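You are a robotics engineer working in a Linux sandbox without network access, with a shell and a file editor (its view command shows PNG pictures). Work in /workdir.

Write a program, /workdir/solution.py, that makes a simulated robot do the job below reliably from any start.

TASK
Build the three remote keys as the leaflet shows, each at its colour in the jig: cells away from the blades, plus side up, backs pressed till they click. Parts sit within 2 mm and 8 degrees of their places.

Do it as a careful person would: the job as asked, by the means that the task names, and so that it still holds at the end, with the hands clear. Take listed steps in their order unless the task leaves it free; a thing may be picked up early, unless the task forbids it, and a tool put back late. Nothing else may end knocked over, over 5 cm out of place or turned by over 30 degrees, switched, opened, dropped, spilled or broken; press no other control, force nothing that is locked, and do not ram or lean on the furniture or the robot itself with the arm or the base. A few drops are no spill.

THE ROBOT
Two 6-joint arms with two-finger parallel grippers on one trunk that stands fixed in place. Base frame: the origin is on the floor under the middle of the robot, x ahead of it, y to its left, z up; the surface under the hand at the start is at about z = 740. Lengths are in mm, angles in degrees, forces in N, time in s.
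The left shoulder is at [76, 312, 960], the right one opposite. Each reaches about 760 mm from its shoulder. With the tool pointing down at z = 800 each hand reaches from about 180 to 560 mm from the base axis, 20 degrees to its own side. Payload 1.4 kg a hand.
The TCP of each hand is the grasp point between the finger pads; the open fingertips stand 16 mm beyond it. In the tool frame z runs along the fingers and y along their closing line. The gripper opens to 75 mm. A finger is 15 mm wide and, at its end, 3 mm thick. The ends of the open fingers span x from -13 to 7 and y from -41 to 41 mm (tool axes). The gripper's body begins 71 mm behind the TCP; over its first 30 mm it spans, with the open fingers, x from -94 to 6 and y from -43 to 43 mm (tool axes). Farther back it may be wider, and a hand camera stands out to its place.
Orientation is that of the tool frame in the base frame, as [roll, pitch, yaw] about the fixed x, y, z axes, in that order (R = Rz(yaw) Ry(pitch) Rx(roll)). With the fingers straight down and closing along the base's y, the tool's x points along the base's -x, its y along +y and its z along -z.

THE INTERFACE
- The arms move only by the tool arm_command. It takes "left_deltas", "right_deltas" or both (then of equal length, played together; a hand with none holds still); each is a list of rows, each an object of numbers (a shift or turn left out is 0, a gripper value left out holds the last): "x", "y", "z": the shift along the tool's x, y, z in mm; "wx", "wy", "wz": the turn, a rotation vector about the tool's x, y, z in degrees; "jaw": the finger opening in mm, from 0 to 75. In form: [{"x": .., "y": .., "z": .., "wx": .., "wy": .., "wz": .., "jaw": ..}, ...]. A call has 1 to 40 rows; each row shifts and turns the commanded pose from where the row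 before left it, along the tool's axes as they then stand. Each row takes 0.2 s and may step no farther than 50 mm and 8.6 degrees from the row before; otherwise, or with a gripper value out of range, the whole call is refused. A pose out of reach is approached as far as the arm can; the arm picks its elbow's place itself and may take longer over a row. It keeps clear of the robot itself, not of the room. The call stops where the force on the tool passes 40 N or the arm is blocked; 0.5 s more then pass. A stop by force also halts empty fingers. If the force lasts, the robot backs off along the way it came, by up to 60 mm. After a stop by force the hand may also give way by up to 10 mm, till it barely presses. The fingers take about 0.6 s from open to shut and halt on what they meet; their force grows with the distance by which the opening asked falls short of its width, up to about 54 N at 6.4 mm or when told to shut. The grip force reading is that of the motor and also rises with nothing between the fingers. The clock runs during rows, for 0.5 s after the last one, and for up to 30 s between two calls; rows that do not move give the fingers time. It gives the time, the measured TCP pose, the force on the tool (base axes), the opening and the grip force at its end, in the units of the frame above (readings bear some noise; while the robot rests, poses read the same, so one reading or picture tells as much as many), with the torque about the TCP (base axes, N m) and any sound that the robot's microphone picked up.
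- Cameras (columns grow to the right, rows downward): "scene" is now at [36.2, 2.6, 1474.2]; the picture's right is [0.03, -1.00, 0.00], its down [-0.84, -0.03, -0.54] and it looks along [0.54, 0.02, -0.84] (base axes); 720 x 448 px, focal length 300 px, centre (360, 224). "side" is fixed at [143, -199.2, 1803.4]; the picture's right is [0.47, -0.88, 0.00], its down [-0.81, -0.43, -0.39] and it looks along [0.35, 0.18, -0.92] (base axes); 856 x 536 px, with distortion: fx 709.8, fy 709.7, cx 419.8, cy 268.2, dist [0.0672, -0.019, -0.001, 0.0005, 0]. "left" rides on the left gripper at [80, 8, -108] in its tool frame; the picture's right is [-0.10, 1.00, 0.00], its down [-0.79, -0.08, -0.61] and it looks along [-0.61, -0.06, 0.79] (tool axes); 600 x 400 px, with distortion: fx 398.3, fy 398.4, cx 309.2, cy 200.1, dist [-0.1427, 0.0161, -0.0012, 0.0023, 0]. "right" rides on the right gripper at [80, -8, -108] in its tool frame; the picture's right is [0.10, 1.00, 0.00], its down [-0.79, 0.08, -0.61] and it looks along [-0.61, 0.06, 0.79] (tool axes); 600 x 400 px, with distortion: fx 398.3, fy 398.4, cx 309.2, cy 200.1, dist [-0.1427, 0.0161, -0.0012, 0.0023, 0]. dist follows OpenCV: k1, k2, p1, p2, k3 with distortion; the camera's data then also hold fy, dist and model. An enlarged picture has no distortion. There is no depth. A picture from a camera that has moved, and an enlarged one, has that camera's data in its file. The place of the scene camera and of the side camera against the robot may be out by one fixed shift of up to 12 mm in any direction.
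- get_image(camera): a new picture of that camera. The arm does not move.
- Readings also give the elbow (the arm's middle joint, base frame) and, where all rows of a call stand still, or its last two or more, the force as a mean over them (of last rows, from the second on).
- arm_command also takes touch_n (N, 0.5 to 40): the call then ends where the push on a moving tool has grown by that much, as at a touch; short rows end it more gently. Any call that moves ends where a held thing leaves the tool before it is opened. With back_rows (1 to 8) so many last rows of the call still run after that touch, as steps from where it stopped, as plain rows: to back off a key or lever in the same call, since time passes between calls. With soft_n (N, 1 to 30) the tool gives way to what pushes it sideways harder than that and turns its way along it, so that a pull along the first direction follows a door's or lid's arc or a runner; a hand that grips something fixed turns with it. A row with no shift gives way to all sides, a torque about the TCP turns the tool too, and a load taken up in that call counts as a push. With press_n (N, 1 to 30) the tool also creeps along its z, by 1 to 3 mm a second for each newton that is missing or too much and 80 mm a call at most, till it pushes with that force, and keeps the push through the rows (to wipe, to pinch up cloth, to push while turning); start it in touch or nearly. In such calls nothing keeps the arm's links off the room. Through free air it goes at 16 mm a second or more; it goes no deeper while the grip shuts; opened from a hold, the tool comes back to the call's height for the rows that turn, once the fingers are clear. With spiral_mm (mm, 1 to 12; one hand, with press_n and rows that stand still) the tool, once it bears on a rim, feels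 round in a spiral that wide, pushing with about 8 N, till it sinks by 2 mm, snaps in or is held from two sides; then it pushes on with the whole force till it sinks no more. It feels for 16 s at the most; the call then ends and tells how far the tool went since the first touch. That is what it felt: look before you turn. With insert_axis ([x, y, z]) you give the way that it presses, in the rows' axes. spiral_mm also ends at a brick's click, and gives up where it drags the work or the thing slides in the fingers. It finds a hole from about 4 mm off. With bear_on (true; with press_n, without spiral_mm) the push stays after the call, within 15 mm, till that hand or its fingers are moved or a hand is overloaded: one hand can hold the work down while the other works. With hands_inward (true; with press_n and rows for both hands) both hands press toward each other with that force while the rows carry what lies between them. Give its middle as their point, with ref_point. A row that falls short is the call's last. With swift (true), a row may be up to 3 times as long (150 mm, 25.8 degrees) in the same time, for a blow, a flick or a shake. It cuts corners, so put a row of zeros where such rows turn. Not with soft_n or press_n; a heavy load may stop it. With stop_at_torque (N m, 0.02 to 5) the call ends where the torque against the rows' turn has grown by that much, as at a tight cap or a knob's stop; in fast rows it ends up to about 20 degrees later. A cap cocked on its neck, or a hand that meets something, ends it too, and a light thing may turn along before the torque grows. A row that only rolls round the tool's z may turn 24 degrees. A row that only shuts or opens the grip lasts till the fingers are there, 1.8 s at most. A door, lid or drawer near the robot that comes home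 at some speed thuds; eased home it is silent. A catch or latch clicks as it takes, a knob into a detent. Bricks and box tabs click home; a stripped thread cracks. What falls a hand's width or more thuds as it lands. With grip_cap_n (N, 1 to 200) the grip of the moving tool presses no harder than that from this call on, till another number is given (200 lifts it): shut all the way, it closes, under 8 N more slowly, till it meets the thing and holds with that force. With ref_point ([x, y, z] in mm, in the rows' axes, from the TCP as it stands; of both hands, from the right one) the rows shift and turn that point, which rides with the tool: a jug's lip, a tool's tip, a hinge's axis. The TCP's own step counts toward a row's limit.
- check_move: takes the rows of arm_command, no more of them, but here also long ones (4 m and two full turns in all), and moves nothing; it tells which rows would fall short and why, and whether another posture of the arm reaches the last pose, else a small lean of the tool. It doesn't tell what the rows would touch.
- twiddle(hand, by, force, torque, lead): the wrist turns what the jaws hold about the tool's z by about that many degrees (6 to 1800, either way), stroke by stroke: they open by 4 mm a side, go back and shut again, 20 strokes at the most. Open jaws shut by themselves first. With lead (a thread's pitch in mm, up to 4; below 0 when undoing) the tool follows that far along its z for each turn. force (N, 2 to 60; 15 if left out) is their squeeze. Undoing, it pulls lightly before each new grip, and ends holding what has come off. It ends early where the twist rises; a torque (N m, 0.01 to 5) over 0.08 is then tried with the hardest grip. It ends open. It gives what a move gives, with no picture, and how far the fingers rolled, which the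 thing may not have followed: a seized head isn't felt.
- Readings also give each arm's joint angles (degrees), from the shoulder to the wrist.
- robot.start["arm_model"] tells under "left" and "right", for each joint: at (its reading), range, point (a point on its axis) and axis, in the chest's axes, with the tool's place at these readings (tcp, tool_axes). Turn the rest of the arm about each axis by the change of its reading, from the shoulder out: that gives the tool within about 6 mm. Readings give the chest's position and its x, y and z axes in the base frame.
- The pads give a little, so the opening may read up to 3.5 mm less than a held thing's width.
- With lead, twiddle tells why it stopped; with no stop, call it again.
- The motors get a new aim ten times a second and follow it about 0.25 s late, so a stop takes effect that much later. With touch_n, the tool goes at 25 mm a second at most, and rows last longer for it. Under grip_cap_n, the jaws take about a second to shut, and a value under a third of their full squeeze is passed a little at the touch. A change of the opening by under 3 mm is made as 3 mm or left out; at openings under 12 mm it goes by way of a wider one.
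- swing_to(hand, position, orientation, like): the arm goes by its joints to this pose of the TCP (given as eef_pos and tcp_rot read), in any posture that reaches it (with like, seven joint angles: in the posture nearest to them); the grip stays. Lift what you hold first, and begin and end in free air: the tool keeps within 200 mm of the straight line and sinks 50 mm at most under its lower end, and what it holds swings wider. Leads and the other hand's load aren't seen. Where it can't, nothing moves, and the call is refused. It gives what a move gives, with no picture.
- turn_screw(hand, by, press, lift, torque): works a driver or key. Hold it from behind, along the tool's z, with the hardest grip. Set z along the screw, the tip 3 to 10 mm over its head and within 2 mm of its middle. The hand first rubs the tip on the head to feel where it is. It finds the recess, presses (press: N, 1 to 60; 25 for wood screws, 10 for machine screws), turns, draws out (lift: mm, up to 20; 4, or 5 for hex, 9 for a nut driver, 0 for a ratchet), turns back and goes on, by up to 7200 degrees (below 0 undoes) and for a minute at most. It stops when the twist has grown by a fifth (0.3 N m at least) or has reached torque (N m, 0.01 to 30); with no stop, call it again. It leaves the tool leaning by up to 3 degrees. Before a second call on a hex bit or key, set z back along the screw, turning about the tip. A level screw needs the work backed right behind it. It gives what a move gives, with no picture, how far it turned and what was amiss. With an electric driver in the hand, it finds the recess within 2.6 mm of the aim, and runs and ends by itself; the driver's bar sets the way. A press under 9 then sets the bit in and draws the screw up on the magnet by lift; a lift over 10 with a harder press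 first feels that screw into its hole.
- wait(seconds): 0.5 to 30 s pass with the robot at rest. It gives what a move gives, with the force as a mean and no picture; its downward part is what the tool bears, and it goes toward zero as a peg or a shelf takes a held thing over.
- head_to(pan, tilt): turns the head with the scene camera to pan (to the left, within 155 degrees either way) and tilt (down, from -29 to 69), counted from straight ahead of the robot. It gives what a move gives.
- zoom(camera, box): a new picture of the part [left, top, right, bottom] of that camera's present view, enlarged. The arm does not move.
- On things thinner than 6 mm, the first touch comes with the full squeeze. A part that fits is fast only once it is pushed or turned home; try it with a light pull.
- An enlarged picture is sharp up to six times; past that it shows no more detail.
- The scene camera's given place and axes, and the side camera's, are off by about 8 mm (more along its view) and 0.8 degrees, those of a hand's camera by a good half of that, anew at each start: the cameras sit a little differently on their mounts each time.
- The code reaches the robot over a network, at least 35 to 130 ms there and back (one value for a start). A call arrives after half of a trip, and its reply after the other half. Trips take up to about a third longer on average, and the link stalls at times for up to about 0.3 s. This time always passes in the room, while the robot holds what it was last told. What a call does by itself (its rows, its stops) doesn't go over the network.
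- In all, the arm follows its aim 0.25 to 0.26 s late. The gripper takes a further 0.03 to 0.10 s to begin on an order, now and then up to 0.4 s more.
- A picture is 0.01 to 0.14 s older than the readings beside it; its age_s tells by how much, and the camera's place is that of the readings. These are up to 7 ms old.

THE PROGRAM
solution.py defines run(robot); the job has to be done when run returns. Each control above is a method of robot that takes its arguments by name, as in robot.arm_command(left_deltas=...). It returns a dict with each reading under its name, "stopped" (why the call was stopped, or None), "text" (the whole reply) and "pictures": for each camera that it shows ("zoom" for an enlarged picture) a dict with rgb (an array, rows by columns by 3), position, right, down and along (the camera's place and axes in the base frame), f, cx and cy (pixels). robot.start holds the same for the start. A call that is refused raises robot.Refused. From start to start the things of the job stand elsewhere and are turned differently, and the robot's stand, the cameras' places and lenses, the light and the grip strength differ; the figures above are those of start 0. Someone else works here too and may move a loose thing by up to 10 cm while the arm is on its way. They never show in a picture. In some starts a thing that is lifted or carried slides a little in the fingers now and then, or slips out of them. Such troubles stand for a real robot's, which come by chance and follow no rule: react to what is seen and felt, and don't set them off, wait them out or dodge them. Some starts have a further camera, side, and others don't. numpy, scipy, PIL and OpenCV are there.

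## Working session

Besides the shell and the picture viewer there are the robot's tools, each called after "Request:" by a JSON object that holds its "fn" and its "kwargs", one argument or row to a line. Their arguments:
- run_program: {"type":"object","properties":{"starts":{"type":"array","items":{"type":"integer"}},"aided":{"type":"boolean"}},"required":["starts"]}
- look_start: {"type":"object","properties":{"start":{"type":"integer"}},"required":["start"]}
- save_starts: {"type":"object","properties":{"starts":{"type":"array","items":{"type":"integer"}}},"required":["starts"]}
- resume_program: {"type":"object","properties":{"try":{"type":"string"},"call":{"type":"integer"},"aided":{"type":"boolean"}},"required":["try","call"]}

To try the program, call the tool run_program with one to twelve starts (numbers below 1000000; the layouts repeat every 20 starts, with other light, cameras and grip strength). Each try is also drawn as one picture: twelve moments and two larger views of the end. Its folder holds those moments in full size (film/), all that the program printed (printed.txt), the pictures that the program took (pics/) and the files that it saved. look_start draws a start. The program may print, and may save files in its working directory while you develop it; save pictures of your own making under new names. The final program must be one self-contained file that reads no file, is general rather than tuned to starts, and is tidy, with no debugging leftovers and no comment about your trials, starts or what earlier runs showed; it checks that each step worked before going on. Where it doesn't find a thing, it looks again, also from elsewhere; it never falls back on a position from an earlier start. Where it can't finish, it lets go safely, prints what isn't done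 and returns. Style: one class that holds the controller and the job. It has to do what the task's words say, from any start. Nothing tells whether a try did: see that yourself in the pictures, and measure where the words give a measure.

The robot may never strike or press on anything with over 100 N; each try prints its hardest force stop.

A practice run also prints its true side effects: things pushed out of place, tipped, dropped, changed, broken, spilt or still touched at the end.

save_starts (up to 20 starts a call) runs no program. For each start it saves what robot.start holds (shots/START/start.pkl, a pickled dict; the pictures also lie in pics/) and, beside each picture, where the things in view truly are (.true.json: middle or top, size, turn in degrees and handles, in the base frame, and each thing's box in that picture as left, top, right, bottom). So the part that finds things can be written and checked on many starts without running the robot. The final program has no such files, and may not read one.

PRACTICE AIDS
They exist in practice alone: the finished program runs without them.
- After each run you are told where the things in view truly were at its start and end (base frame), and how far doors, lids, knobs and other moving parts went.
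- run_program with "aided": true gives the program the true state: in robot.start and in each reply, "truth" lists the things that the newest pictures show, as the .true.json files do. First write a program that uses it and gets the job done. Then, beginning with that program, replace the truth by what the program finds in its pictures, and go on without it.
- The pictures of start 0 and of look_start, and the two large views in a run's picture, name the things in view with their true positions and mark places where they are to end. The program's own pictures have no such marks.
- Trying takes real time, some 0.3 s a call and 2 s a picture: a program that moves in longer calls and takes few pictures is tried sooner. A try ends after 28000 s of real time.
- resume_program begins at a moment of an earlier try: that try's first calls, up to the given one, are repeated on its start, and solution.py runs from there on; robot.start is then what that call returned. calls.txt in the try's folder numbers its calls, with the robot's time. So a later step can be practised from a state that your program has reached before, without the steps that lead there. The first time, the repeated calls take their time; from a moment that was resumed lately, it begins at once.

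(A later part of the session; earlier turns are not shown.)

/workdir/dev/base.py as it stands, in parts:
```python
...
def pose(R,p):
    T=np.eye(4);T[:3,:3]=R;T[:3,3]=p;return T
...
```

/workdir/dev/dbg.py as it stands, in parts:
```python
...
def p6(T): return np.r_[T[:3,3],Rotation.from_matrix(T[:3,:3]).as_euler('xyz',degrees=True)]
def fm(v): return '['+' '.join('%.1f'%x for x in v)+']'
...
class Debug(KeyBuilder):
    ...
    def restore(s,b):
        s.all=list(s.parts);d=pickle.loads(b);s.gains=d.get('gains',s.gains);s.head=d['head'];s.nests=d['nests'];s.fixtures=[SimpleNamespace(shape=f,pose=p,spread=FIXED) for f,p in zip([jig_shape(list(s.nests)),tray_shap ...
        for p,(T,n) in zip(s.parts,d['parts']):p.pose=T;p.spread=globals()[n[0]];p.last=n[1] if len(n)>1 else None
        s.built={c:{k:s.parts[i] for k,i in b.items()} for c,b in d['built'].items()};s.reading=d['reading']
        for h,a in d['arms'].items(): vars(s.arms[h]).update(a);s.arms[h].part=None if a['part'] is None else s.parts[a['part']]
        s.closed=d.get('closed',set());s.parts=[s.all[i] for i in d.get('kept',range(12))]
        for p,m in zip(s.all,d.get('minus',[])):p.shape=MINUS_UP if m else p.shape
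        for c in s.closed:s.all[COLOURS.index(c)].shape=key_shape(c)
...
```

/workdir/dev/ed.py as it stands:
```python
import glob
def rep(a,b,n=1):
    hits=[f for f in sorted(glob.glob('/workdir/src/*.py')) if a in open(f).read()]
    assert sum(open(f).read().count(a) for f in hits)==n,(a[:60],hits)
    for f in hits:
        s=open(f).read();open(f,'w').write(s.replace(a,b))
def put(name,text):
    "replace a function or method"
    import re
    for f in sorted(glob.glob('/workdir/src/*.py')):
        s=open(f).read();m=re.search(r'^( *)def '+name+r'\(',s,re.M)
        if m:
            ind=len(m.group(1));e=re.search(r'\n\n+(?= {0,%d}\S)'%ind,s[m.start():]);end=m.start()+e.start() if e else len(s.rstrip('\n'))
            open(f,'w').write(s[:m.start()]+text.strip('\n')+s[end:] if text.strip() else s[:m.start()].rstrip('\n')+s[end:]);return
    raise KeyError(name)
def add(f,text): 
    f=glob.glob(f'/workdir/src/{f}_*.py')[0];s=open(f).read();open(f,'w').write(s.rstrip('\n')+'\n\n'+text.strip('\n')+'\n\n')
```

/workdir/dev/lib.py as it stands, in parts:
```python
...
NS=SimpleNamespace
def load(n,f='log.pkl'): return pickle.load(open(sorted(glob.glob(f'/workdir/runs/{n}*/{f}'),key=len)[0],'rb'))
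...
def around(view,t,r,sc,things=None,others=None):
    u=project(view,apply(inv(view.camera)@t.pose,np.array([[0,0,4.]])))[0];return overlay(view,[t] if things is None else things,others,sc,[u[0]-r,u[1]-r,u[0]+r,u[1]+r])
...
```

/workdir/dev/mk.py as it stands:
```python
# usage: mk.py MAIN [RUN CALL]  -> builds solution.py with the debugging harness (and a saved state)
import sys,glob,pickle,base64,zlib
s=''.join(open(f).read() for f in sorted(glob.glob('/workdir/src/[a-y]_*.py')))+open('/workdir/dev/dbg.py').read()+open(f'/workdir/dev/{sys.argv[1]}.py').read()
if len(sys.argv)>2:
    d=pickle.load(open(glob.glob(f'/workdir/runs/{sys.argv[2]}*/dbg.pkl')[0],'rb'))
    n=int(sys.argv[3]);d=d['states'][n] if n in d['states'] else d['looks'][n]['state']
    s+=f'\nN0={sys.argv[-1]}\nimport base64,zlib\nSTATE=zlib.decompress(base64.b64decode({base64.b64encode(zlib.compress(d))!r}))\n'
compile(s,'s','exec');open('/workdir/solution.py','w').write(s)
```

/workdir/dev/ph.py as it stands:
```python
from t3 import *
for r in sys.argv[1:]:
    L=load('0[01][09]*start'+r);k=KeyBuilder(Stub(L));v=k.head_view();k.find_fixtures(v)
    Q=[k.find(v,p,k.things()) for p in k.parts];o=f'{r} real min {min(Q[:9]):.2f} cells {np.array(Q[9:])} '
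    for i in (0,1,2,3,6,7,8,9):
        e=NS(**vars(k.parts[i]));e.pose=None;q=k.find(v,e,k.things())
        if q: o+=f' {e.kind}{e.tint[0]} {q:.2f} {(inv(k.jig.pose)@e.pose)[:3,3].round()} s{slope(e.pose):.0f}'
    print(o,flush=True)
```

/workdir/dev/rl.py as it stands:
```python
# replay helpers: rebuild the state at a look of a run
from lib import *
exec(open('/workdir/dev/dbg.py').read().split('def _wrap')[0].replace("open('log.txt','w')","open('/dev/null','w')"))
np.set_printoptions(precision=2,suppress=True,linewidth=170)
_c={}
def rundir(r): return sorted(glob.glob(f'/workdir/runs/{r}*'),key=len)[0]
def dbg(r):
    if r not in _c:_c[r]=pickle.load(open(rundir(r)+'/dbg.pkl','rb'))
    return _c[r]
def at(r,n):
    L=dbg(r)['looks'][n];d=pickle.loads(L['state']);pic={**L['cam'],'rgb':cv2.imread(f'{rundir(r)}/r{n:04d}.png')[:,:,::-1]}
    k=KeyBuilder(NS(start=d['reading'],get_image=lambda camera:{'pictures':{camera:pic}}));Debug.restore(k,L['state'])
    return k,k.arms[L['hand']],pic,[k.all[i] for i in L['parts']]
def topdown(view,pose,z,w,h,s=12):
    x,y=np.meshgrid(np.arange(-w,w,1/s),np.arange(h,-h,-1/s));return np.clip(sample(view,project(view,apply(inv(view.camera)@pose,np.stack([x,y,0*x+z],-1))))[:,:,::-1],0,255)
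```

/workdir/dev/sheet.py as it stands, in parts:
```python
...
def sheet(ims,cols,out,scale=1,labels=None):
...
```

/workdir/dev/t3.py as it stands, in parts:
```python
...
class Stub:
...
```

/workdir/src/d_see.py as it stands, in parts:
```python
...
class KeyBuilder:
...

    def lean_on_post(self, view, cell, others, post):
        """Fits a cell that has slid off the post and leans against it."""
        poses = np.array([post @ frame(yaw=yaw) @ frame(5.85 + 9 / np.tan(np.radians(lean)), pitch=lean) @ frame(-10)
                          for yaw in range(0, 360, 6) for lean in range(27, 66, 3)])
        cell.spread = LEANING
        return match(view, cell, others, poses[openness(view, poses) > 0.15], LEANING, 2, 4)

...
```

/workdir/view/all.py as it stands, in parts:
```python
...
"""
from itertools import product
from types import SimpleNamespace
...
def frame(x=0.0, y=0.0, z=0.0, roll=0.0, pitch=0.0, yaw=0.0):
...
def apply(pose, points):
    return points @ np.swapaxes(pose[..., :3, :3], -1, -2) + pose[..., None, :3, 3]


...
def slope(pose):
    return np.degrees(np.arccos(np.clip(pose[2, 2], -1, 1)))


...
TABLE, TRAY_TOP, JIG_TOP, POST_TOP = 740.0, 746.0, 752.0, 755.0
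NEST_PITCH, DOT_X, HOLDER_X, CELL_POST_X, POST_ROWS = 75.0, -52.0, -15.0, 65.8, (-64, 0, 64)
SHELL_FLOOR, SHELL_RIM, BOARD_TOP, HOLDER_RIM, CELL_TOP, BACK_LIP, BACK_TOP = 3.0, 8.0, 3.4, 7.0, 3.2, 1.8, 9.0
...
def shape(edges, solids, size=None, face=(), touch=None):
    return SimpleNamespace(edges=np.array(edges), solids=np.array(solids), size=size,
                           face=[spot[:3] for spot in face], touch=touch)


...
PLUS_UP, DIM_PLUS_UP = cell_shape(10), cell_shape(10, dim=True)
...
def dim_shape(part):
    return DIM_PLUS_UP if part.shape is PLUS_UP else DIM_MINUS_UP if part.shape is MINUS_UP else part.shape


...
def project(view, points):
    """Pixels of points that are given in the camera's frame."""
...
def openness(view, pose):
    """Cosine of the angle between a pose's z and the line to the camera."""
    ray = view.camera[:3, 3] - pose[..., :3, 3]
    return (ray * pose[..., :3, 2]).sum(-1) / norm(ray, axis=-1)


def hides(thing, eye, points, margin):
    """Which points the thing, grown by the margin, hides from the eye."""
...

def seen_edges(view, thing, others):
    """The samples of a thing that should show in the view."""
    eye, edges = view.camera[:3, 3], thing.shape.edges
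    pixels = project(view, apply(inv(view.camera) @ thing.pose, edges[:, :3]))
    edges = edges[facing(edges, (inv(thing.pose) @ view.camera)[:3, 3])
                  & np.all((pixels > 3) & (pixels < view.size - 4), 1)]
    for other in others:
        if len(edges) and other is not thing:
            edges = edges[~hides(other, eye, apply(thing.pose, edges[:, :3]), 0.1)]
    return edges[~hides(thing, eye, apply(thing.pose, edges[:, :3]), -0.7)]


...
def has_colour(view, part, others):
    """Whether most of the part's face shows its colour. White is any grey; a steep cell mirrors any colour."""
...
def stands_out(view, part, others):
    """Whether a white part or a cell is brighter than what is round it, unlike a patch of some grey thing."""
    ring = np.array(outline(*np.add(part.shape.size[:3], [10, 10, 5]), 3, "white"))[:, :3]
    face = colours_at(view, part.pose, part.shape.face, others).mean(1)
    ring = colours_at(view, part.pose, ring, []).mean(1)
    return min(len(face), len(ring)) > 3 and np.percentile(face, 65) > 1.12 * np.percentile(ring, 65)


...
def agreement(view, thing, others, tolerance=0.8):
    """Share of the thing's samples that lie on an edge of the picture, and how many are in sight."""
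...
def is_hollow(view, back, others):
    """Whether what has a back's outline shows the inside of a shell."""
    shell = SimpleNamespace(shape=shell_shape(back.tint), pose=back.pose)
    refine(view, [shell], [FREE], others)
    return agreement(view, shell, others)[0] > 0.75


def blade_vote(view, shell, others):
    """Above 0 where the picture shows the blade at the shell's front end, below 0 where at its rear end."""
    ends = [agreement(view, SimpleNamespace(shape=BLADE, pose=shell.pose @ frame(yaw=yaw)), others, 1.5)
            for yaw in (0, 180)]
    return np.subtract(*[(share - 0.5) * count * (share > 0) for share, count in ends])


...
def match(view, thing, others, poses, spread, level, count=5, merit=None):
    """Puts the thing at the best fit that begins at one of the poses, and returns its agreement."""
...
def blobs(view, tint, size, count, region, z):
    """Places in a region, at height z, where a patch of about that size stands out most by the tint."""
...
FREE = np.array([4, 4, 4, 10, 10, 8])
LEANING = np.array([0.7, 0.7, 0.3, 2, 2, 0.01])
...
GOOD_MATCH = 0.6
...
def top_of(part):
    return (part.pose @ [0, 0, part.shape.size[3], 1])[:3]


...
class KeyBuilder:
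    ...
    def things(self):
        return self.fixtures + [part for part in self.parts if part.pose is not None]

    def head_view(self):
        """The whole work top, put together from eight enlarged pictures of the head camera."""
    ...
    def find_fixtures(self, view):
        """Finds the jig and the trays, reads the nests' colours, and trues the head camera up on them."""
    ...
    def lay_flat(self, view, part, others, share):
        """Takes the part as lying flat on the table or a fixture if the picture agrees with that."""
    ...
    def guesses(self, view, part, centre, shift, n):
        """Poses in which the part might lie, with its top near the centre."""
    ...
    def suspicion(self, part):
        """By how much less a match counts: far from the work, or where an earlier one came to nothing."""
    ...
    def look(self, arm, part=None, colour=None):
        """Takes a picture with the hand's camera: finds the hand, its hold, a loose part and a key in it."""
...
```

```bash
cd /workdir/dev; export OMP_NUM_THREADS=1; cat > t.py <<'E'
from rl import *
r='039_start46';D=dbg(r);ims=[];lab=[];V=[]
for n in sorted(D['looks'])[:36]:
    k,arm,pic,P=at(r,n);v=k.look(arm)
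    t=NS(pose=k.jig.pose@frame(0,122,-6));u=project(v,apply(inv(v.camera),t.pose[None,:3,3]))[0]
    if np.all((u>30)&(u<v.size-30)) and norm(v.camera[:3,3]-t.pose[:3,3])<300: ims.append(cv2.resize(around(v,t,50,2.5,[]),(250,250)));lab.append(n)
sheet(ims,6,'/workdir/view/a.png',1,lab)
E
python3 t.py
```

```text
(no output)
```

View /workdir/view/a.png

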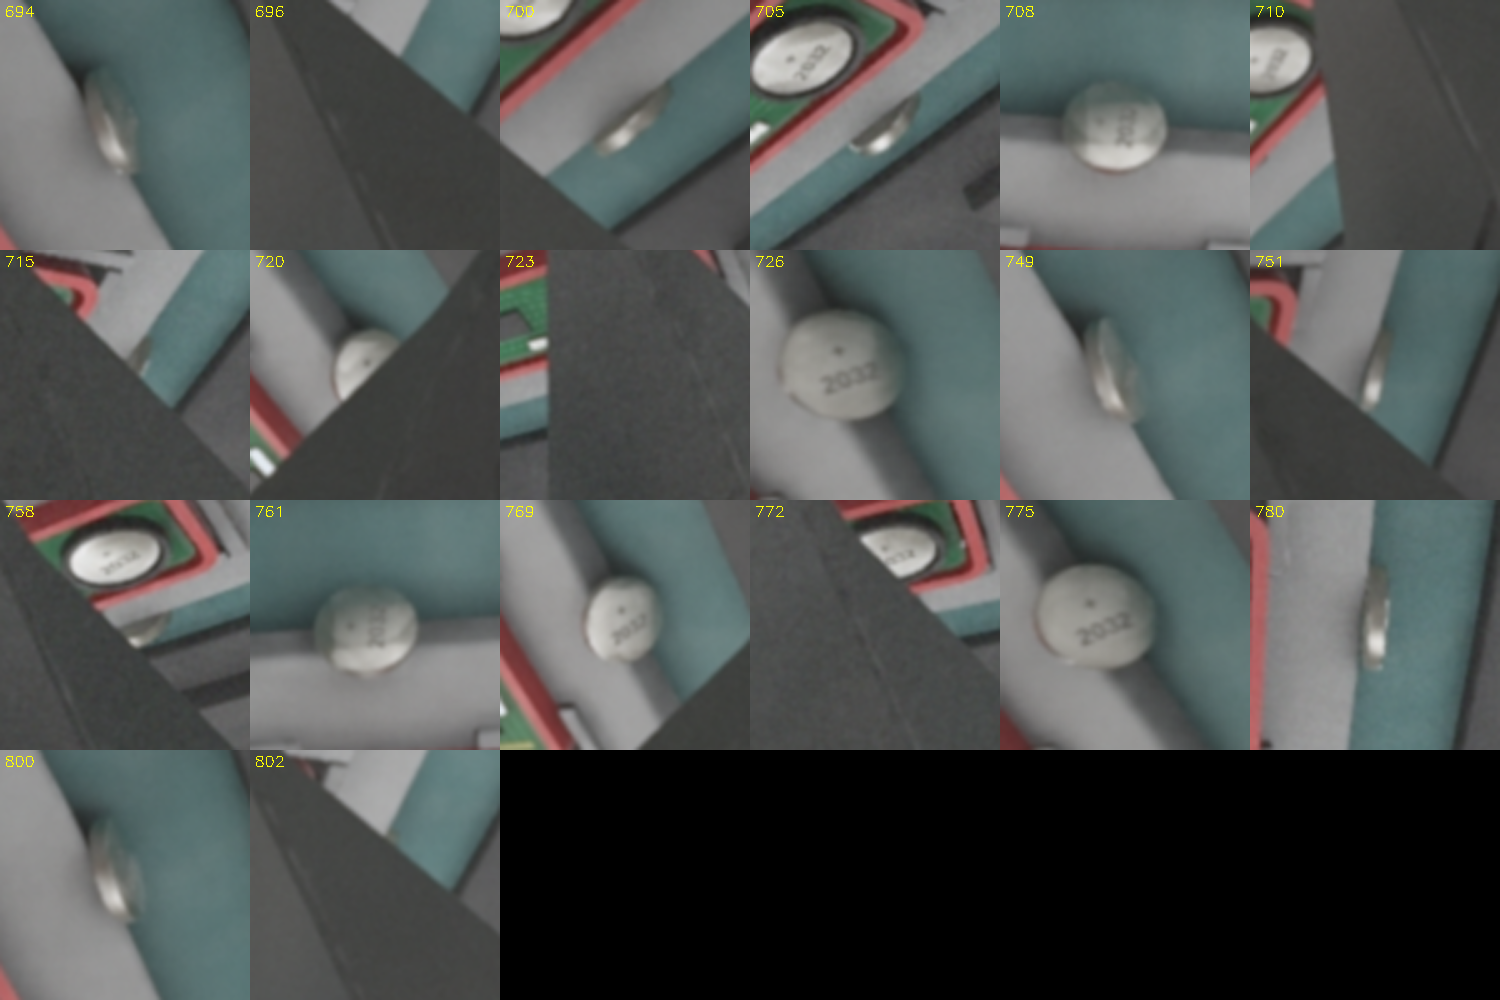

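```bash
cd /workdir/dev; export OMP_NUM_THREADS=1; cat > t.py <<'E'
from rl import *
def go(k,v,others):
    out=[]
    for side,(o,half) in enumerate(((70.5,117),(117.5,70))*2):
        foot=k.jig.pose@frame(7,0,TABLE-JIG_TOP,yaw=90*side);feet=np.array([foot@frame(o,y) for y in range(-half,half)])
        leans=[frame(12/np.tan(np.radians(l)),pitch=l)@frame(-10) for l in range(39,72,3)]
        poses=(feet[:,None]@leans).reshape(-1,4,4);poses=poses[openness(v,poses)>.45]
        if not len(poses): continue
        c=NS(shape=DIM_PLUS_UP,pose=None);s=match(v,c,others,poses,LEANING,2,4)
        if agreement(v,c,others)[1]>30: out.append((round(s,2),fm((inv(k.jig.pose)@c.pose)[:2,3]),round(slope(c.pose)),round(float(openness(v,c.pose)),2)))
    return max(out,default=(0,))
for r,N in(('039_start46',slice(0,40)),('038_start50',(850,945)),('038_start74',(42,110))):
    D=dbg(r);A=[]
    for n in sorted(D['looks'])[N] if type(N) is slice else [n for n in D['looks'] if N[0]<n<N[1]]:
        k,arm,pic,P=at(r,n)
        try: v=k.look(arm)
        except RuntimeError: continue
        a=go(k,v,v.others);A.append(a[0])
        if a[0]>.55: print(r,n,a)
    print(np.sort(A))
    for n,H in list(D['heads'].items())[-2:]:
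        k=KeyBuilder(NS(start=pickle.loads(H['state'])['reading']));Debug.restore(k,H['state'])
        v=NS(**H['view'],image=cv2.imread(f'{rundir(r)}/h{n:04d}.png')[:,:,::-1].astype(np.float32),gradients={});v.camera=k.head;print('head',go(k,v,k.things()))
E
python3 t.py
```

```text
039_start46 708 (0.7, '[-2.4 119.0]', 68, 0.79)
039_start46 726 (0.8, '[-2.1 119.0]', 69, 0.86)
039_start46 761 (0.67, '[-2.4 119.0]', 68, 0.78)
039_start46 769 (0.73, '[-1.9 119.2]', 64, 0.8)
039_start46 775 (0.81, '[-2.1 119.0]', 68, 0.88)
039_start46 812 (0.64, '[-2.3 120.5]', 55, 0.85)
[0.   0.   0.   0.   0.   0.   0.   0.   0.14 0.22 0.23 0.24 0.25 0.26 0.26 0.27 0.28 0.28 0.28 0.28 0.29 0.3  0.34 0.35 0.35 0.36 0.37 0.38 0.39 0.4  0.4  0.4  0.41
 0.5  0.64 0.67 0.7  0.73 0.8  0.81]
head (0.38, '[0.1 121.5]', 53, 0.44)
head (0.39, '[-1.9 121.3]', 53, 0.43)
038_start50 862 (0.65, '[51.1 122.2]', 45, 0.61)
[0.   0.   0.   0.   0.   0.   0.   0.   0.   0.   0.   0.   0.3  0.32 0.34 0.38 0.4  0.65]
head (0.61, '[51.3 122.2]', 46, 0.55)
head (0.56, '[51.1 122.5]', 45, 0.56)
[0.   0.   0.   0.   0.   0.24 0.3  0.3  0.31 0.33 0.35 0.35 0.38 0.38 0.38 0.41 0.43 0.43 0.43 0.45 0.45 0.5  0.51]
head (0.36, '[54.9 124.4]', 41, 0.52)
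head (0.44, '[-65.9 -109.9]', 53, 0.9)
```

```bash
cd /workdir/dev; python3 - <<'E'
from ed import *
put('lean_on_post','''
    def walls(self):
        """What a cell may lean on, the posts and the jig's sides: outward poses along the foot, and the height."""
        posts = [self.fixtures[1].pose @ frame(CELL_POST_X, y) @ [frame(yaw=yaw) @ frame(5.85) for yaw in range(0, 360, 6)]
                 for y in POST_ROWS]
        sides = [self.jig.pose @ frame(7, 0, TABLE - JIG_TOP, yaw=90 * k) @ [frame(out, y) for y in np.arange(-half, half)]
                 for k, (out, half) in enumerate(((70.5, 117.5), (117.5, 70.5)) * 2)]
        return [(feet, POST_TOP - TRAY_TOP) for feet in posts] + [(feet, JIG_TOP - TABLE) for feet in sides]
''')
E
grep -n "def walls" -B2 -A12 ../src/d_see.py | head -5
```

```text
178-        return poses[openness(view, poses) > 0.25] @ frame(z=-part.shape.size[3])
179-
180:    def walls(self):
181-        """What a cell may lean on, the posts and the jig's sides: outward poses along the foot, and the height."""
182-        posts = [self.fixtures[1].pose @ frame(CELL_POST_X, y) @ [frame(yaw=yaw) @ frame(5.85) for yaw in range(0, 360, 6)]
```

```bash
cd /workdir/dev; export OMP_NUM_THREADS=1; python3 - <<'E'
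from ed import *
rep('from itertools import product','from itertools import chain, product')
rep('''def seen_edges(view, thing, others):''','''def overlaps(view, point, things):
    """Whether a point falls on one of the things in the picture."""
    eye = view.camera[:3, 3]
    return any(hides(thing, eye, [2 * point - eye], 1)[0] for thing in things)


def seen_edges(view, thing, others):''')
put('walls','''
    def rivals(self, part):
        """The known parts of the same colour."""
        return [other for other in self.parts
                if other is not part and other.pose is not None and other.tint == part.tint]

    def on_jig(self, points):
        return np.all(abs(apply(inv(self.jig.pose), points) - [7, 0, 0]) < [68, 115, 50], -1)

    def lying_matches(self, view, part, others, near):
        """Fits the part where it was last, where its colour stands out, and in the nests."""
        small = part.kind == "cell"
        size, count = (20, 36) if small else (50, 12 if part.tint == "white" else 6)
        spots = [] if part.last is None else [part.last]
        spots += [spot for spot in blobs(view, part.tint, size, count, lambda points: ~self.on_jig(points), POST_TOP)
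                  if not overlaps(view, spot, self.rivals(part))]
        spots += list(blobs(view, part.tint, size, count, self.on_jig, JIG_TOP + part.shape.size[3] + 5))
        spots += [(nest @ [HOLDER_X * small, 0, SHELL_RIM, 1])[:3] for nest in self.nests.values()]
        for spot in filter(near, spots):
            trial = SimpleNamespace(**vars(part))
            level = int(np.clip(view.focal[0] / norm(spot - view.camera[:3, 3]) * (1 if small else 2), 2, 5))
            poses = self.guesses(view, part, spot, 2.5 if small else 4, 1500 if small else 5000)
            share = match(view, trial, others, poses, FREE, level, 3, lambda thing: -slope(thing.pose) / 500)
            if part.kind in ("shell", "board") and share > 0.3:
                share = match(view, trial, others, trial.pose @ [frame(), frame(yaw=180)], FREE, 2, 2,
                              lambda thing: part.kind == "shell" and blade_vote(view, thing, others) / 200)
            if share > 0.5 - 0.15 * small:
                share = self.lay_flat(view, trial, others, share)
                if small and trial.spread is FREE:
                    share -= 0.15 + min(slope(trial.pose), 90 if part.last is None else 25) / 200
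                if part.tint != "white" or stands_out(view, trial, others):
                    yield share, trial

    def leaning_matches(self, view, cell, others, near):
        """Fits a cell that leans on a post, or on a side of the jig, against which it is dim."""
        ring = [frame(yaw=yaw) @ frame(5.85) for yaw in range(0, 360, 6)]
        walls = [(self.fixtures[1].pose @ frame(CELL_POST_X, y) @ ring, False) for y in POST_ROWS]
        for k, (out, half) in enumerate(((70.5, 117.5), (117.5, 70.5)) * 2):
            side = self.jig.pose @ frame(7, 0, TABLE - JIG_TOP, yaw=90 * k)
            walls.append(([side @ frame(out, y) for y in np.arange(-half, half)], True))
        for feet, dim in walls:
            height = JIG_TOP - TABLE if dim else POST_TOP - TRAY_TOP
            leans = [frame(height / np.tan(lean), pitch=np.degrees(lean)) @ frame(-10)
                     for lean in np.arange(np.arcsin(height / 20), 1.15, 0.05)]
            poses = np.reshape([foot @ leans for foot in feet if near(foot[:3, 3])], (-1, 4, 4))
            poses = poses[openness(view, poses) > (0.45 if dim else 0.15)]
            if len(poses):
                trial = SimpleNamespace(shape=dim_shape(cell) if dim else cell.shape)
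                share = match(view, trial, others, poses, LEANING, 2, 4) * (0.8 if dim else 0.9)
                yield share, SimpleNamespace(**{**vars(cell), "pose": trial.pose, "spread": LEANING})
''')
put('find','''
    def is_mistaken(self, view, trial, rivals, others):
        """Whether a match is mostly hidden, has the wrong looks, or is really that of a known part."""
        top = top_of(trial)
        level = top[2] + (3 if trial.kind == "cell" else -3)
        return (overlaps(view, top, [rival for rival in rivals if rival.kind != trial.kind and top_of(rival)[2] > level])
                or any(rival.kind == trial.kind and norm((top_of(rival) - top)[:2]) < 12 for rival in rivals)
                or agreement(view, trial, others)[1] < 0.25 * len(trial.shape.edges)
                or not has_colour(view, trial, others) or (trial.kind == "back" and is_hollow(view, trial, others)))

    def find(self, view, part, others, reach=np.inf):
        """Searches the view for the part, within reach of where it was, and puts it at the best good match."""
        def near(spot):
            return part.last is None or norm(spot - part.last) < reach

        best, others = 0, [other for other in others if other is not part]
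        leaning = self.leaning_matches(view, part, others, near) if part.kind == "cell" else ()
        for share, trial in chain(self.lying_matches(view, part, others, near), leaning):
            share -= self.suspicion(trial)
            if (share > max(best, 0.45 if trial.spread is LEANING else GOOD_MATCH)
                    and not self.is_mistaken(view, trial, self.rivals(part), others)):
                best, part.shape, part.pose, part.spread = share, trial.shape, trial.pose, trial.spread
                if best > (0.9 if part.kind == "cell" else 0.85):
                    break
        return best
''')
rep('''        return (overlaps(view, top, [rival for rival in rivals if rival.kind != trial.kind and top_of(rival)[2] > level])
''','''        higher = [rival for rival in rivals if rival.kind != trial.kind and top_of(rival)[2] > level]
        return (overlaps(view, top, higher)
''')
E
python3 ph.py 5 6 10 11 12 19 3 7 > /tmp/o0 & python3 hf.py 038_start4[1267] 038_start50 | cut -c1-90; wait; cat /tmp/o0; cd ..; python3 dev/mk.py m2 038_start46 692 692
```

```text
038_start41 82 shell white [-0.1 0.5 1.8] s19/19  0.98 1s
038_start41 166 shell blue [-0.7 0.1 1.0] s3/3  0.89 0s
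038_start41 235 board green [-0.1 0.1 0.8] s2/2  0.87 1s
038_start41 412 cell white [1.2 0.0 0.2] s0/0 F 0.99 0s
038_start41 550 cell white [-0.6 -0.2 1.8] s11/10  0.98 3s
038_start41 575 cell white [-56.1 -193.4 8.4] s0/0 F 0.91 0s
038_start41 589 cell white [1.5 0.2 0.2] s0/180 F- 0.98 0s
038_start41 938 back white [-1.0 -0.8 0.5] s0/0 F 0.94 0s
038_start41 1024 back blue [-1.0 -1.5 -0.2] s0/0 F 0.93 0s
038_start42 129 shell blue [-1.2 -0.1 -0.8] s15/15  0.95 0s
038_start42 287 board green [1.8 -1.5 -2.7] s12/12  0.84 2s
038_start42 426 cell white [-1.2 0.9 0.0] s0/0 F 0.98 0s
038_start42 503 cell white [-1.7 0.3 -0.0] s0/0 F 0.97 0s
038_start42 683 back red [-4.3 2.4 5.9] s24/25  0.83 2s
038_start46 166 board green [0.4 -0.5 -0.6] s18/18  0.91 1s
038_start46 309 cell white [-2.8 0.2 0.2] s0/180 F- 0.98 0s
038_start46 347 cell white NONE 3s
038_start46 362 cell white NONE 3s
038_start46 529 cell white NONE 3s
038_start46 591 cell white [-0.0 -1.1 0.2] s0/0 F 0.98 0s
038_start46 692 cell white NONE 3s
038_start46 725 cell white NONE 3s
038_start46 758 cell white NONE 3s
038_start46 773 cell white NONE 3s
038_start46 801 cell white NONE 2s
038_start46 813 cell white NONE 3s
038_start46 825 cell white [52.0 -32.9 9.6] s63/0  0.99 3s
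038_start46 861 cell white NONE 2s
038_start46 899 back red [-1.5 -0.1 0.6] s9/9  0.92 3s
038_start46 899 cell white NONE 3s
038_start47 89 shell white NONE 3s
038_start47 130 shell white NONE 3s
038_start47 161 shell white NONE 3s
038_start47 252 shell blue [0.6 0.9 -0.2] s0/0 F 0.93 0s
038_start47 438 cell white [1.6 0.0 0.2] s0/0 F 1.00 0s
038_start47 541 cell white [1.6 -0.0 0.4] s0/0 F 1.00 0s
038_start47 597 cell white [-0.4 -0.3 3.1] s3/0  0.96 2s
038_start50 47 shell red [-1.8 -0.9 -0.4] s0/0 F 0.96 0s
038_start50 312 board green NONE 2s
038_start50 380 board green NONE 2s
038_start50 415 board green NONE 2s
038_start50 450 board green NONE 2s
038_start50 485 board green NONE 2s
038_start50 520 board green NONE 2s
038_start50 555 board green NONE 2s
038_start50 590 board green NONE 2s
038_start50 625 board green NONE 2s
038_start50 668 board green NONE 2s
038_start50 668 cell white [-1.5 -0.2 0.0] s0/0 F 0.97 2s
038_start50 803 board green NONE 4s
038_start50 803 cell white [5.3 -0.3 -8.1] s19/19  0.99 4s
038_start50 856 board green NONE 4s
038_start50 856 cell white NONE 4s
038_start50 915 board green NONE 4s
038_start50 1137 board green NONE 6s
038_start50 1137 back white [-1.1 -0.5 0.8] s10/14  0.82 6s
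038_start50 1137 cell white NONE 6s
5 real min 0.92 cells [0.96 0.9  0.9 ] 
6 real min 0.86 cells [0.96 1.   0.62] 
10 real min 0.85 cells [0.99 0.97 1.  ]  cellw 0.45 [-67. 111.  -4.] s51
11 real min 0.60 cells [1.   0.99 0.97] 
12 real min 0.86 cells [1.   1.   0.89] 
19 real min 0.91 cells [0.97 0.99 0.87] 
3 real min 0.91 cells [0.99 1.   0.89] 
7 real min 0.87 cells [1.   0.99 0.99] 
```

Request:
{"fn": "resume_program", "kwargs": {
  "try": "038_start46",
  "call": 692,
  "aided": true
}}

```text
start 46: the program ran to its end; ended at 1143 s after 345 calls; force stops 0; side effects: none; picture: runs/040_start46/film.png
truly, at the start (base frame, mm): key shell middle [443.0, 243.0, 759.0], turned -90.0 degrees; circuit board middle [473.0, -191.0, 759.0], turned -91.0 degrees; coin cell middle [544.0, 304.0, 757.0], turned -80.0 degrees; key shell middle [465.0, 175.0, 759.0], turned -82.0 degrees; circuit board middle [465.0, -248.0, 759.0], turned -98.0 degrees; coin cell middle [550.0, 238.0, 755.0], turned -96.0 degrees; key shell middle [448.0, 310.0, 759.0], turned -92.0 degrees; circuit board middle [463.0, -313.0, 759.0], turned -87.0 degrees; coin cell middle [550.0, 181.0, 757.0], turned -87.0 degrees; key back middle [692.0, -272.0, 744.0], turned 65.0 degrees; key back middle [544.0, -120.0, 753.0], turned 119.0 degrees; key back middle [549.0, -245.0, 754.0], turned -87.0 degrees
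truly, at the end (base frame, mm): key shell middle [484.0, 71.0, 756.0], turned -87.0 degrees; circuit board middle [471.0, -79.0, 759.0], turned -87.0 degrees; coin cell middle [449.0, 69.0, 760.0], turned -162.0 degrees; key shell middle [487.0, -3.0, 756.0], turned -87.0 degrees; circuit board middle [464.0, 70.0, 759.0], turned -87.0 degrees; coin cell middle [453.0, -5.0, 760.0], turned -163.0 degrees; key shell middle [491.0, -78.0, 756.0], turned -87.0 degrees; circuit board middle [468.0, -4.0, 759.0], turned -87.0 degrees; coin cell middle [456.0, -80.0, 760.0], turned 12.0 degrees; key back middle [464.0, 71.0, 763.0], turned 93.0 degrees; key back middle [467.0, -4.0, 763.0], turned 93.0 degrees; key back middle [471.0, -79.0, 763.0], turned -87.0 degrees
inspect: a cell is not where it was
inspect: a cell is not where it was
```

```bash
cd /workdir/dev; export OMP_NUM_THREADS=1; cat > t.py <<'E'
from t3 import *
L=load('0[01][09]*start11');k=KeyBuilder(Stub(L));v=k.head_view();k.find_fixtures(v)
Q=[k.find(v,p,k.things()) for p in k.parts];print(np.array(Q));i=int(np.argmin(Q));p=k.parts[i];ims=[around(v,p,100,2.2,[]),around(v,p,100,2.2)];print(fm(p6(p.pose)),k.suspicion(p))
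for j in range(6):
    p.pose=None;print(k.find(v,p,k.things()),None if p.pose is None else fm(p6(p.pose)))
ims.append(around(v,p,100,2.2))
sheet(ims,3,'/workdir/view/a.png',1,['']*3)
E
python3 t.py
```

```text
[0.99 0.98 0.99 0.94 0.93 0.93 0.99 0.9  0.6  1.   0.99 0.97]
[709.9 -293.5 740.0 -0.0 -0.0 -36.0] 0.1
0.6127073771835014 [709.9 -293.5 740.0 -0.0 -0.0 -36.0]
0.6152030240255456 [709.9 -293.5 740.0 -0.0 -0.0 -36.0]
0.6057375580765716 [709.9 -293.5 740.0 0.0 0.0 144.0]
0.6071225819593715 [709.9 -293.5 740.0 0.0 0.0 144.0]
0.6096779435493261 [709.9 -293.5 740.0 -0.0 -0.0 -36.0]
0.6146435924842498 [709.9 -293.5 740.0 0.0 0.0 144.0]
```

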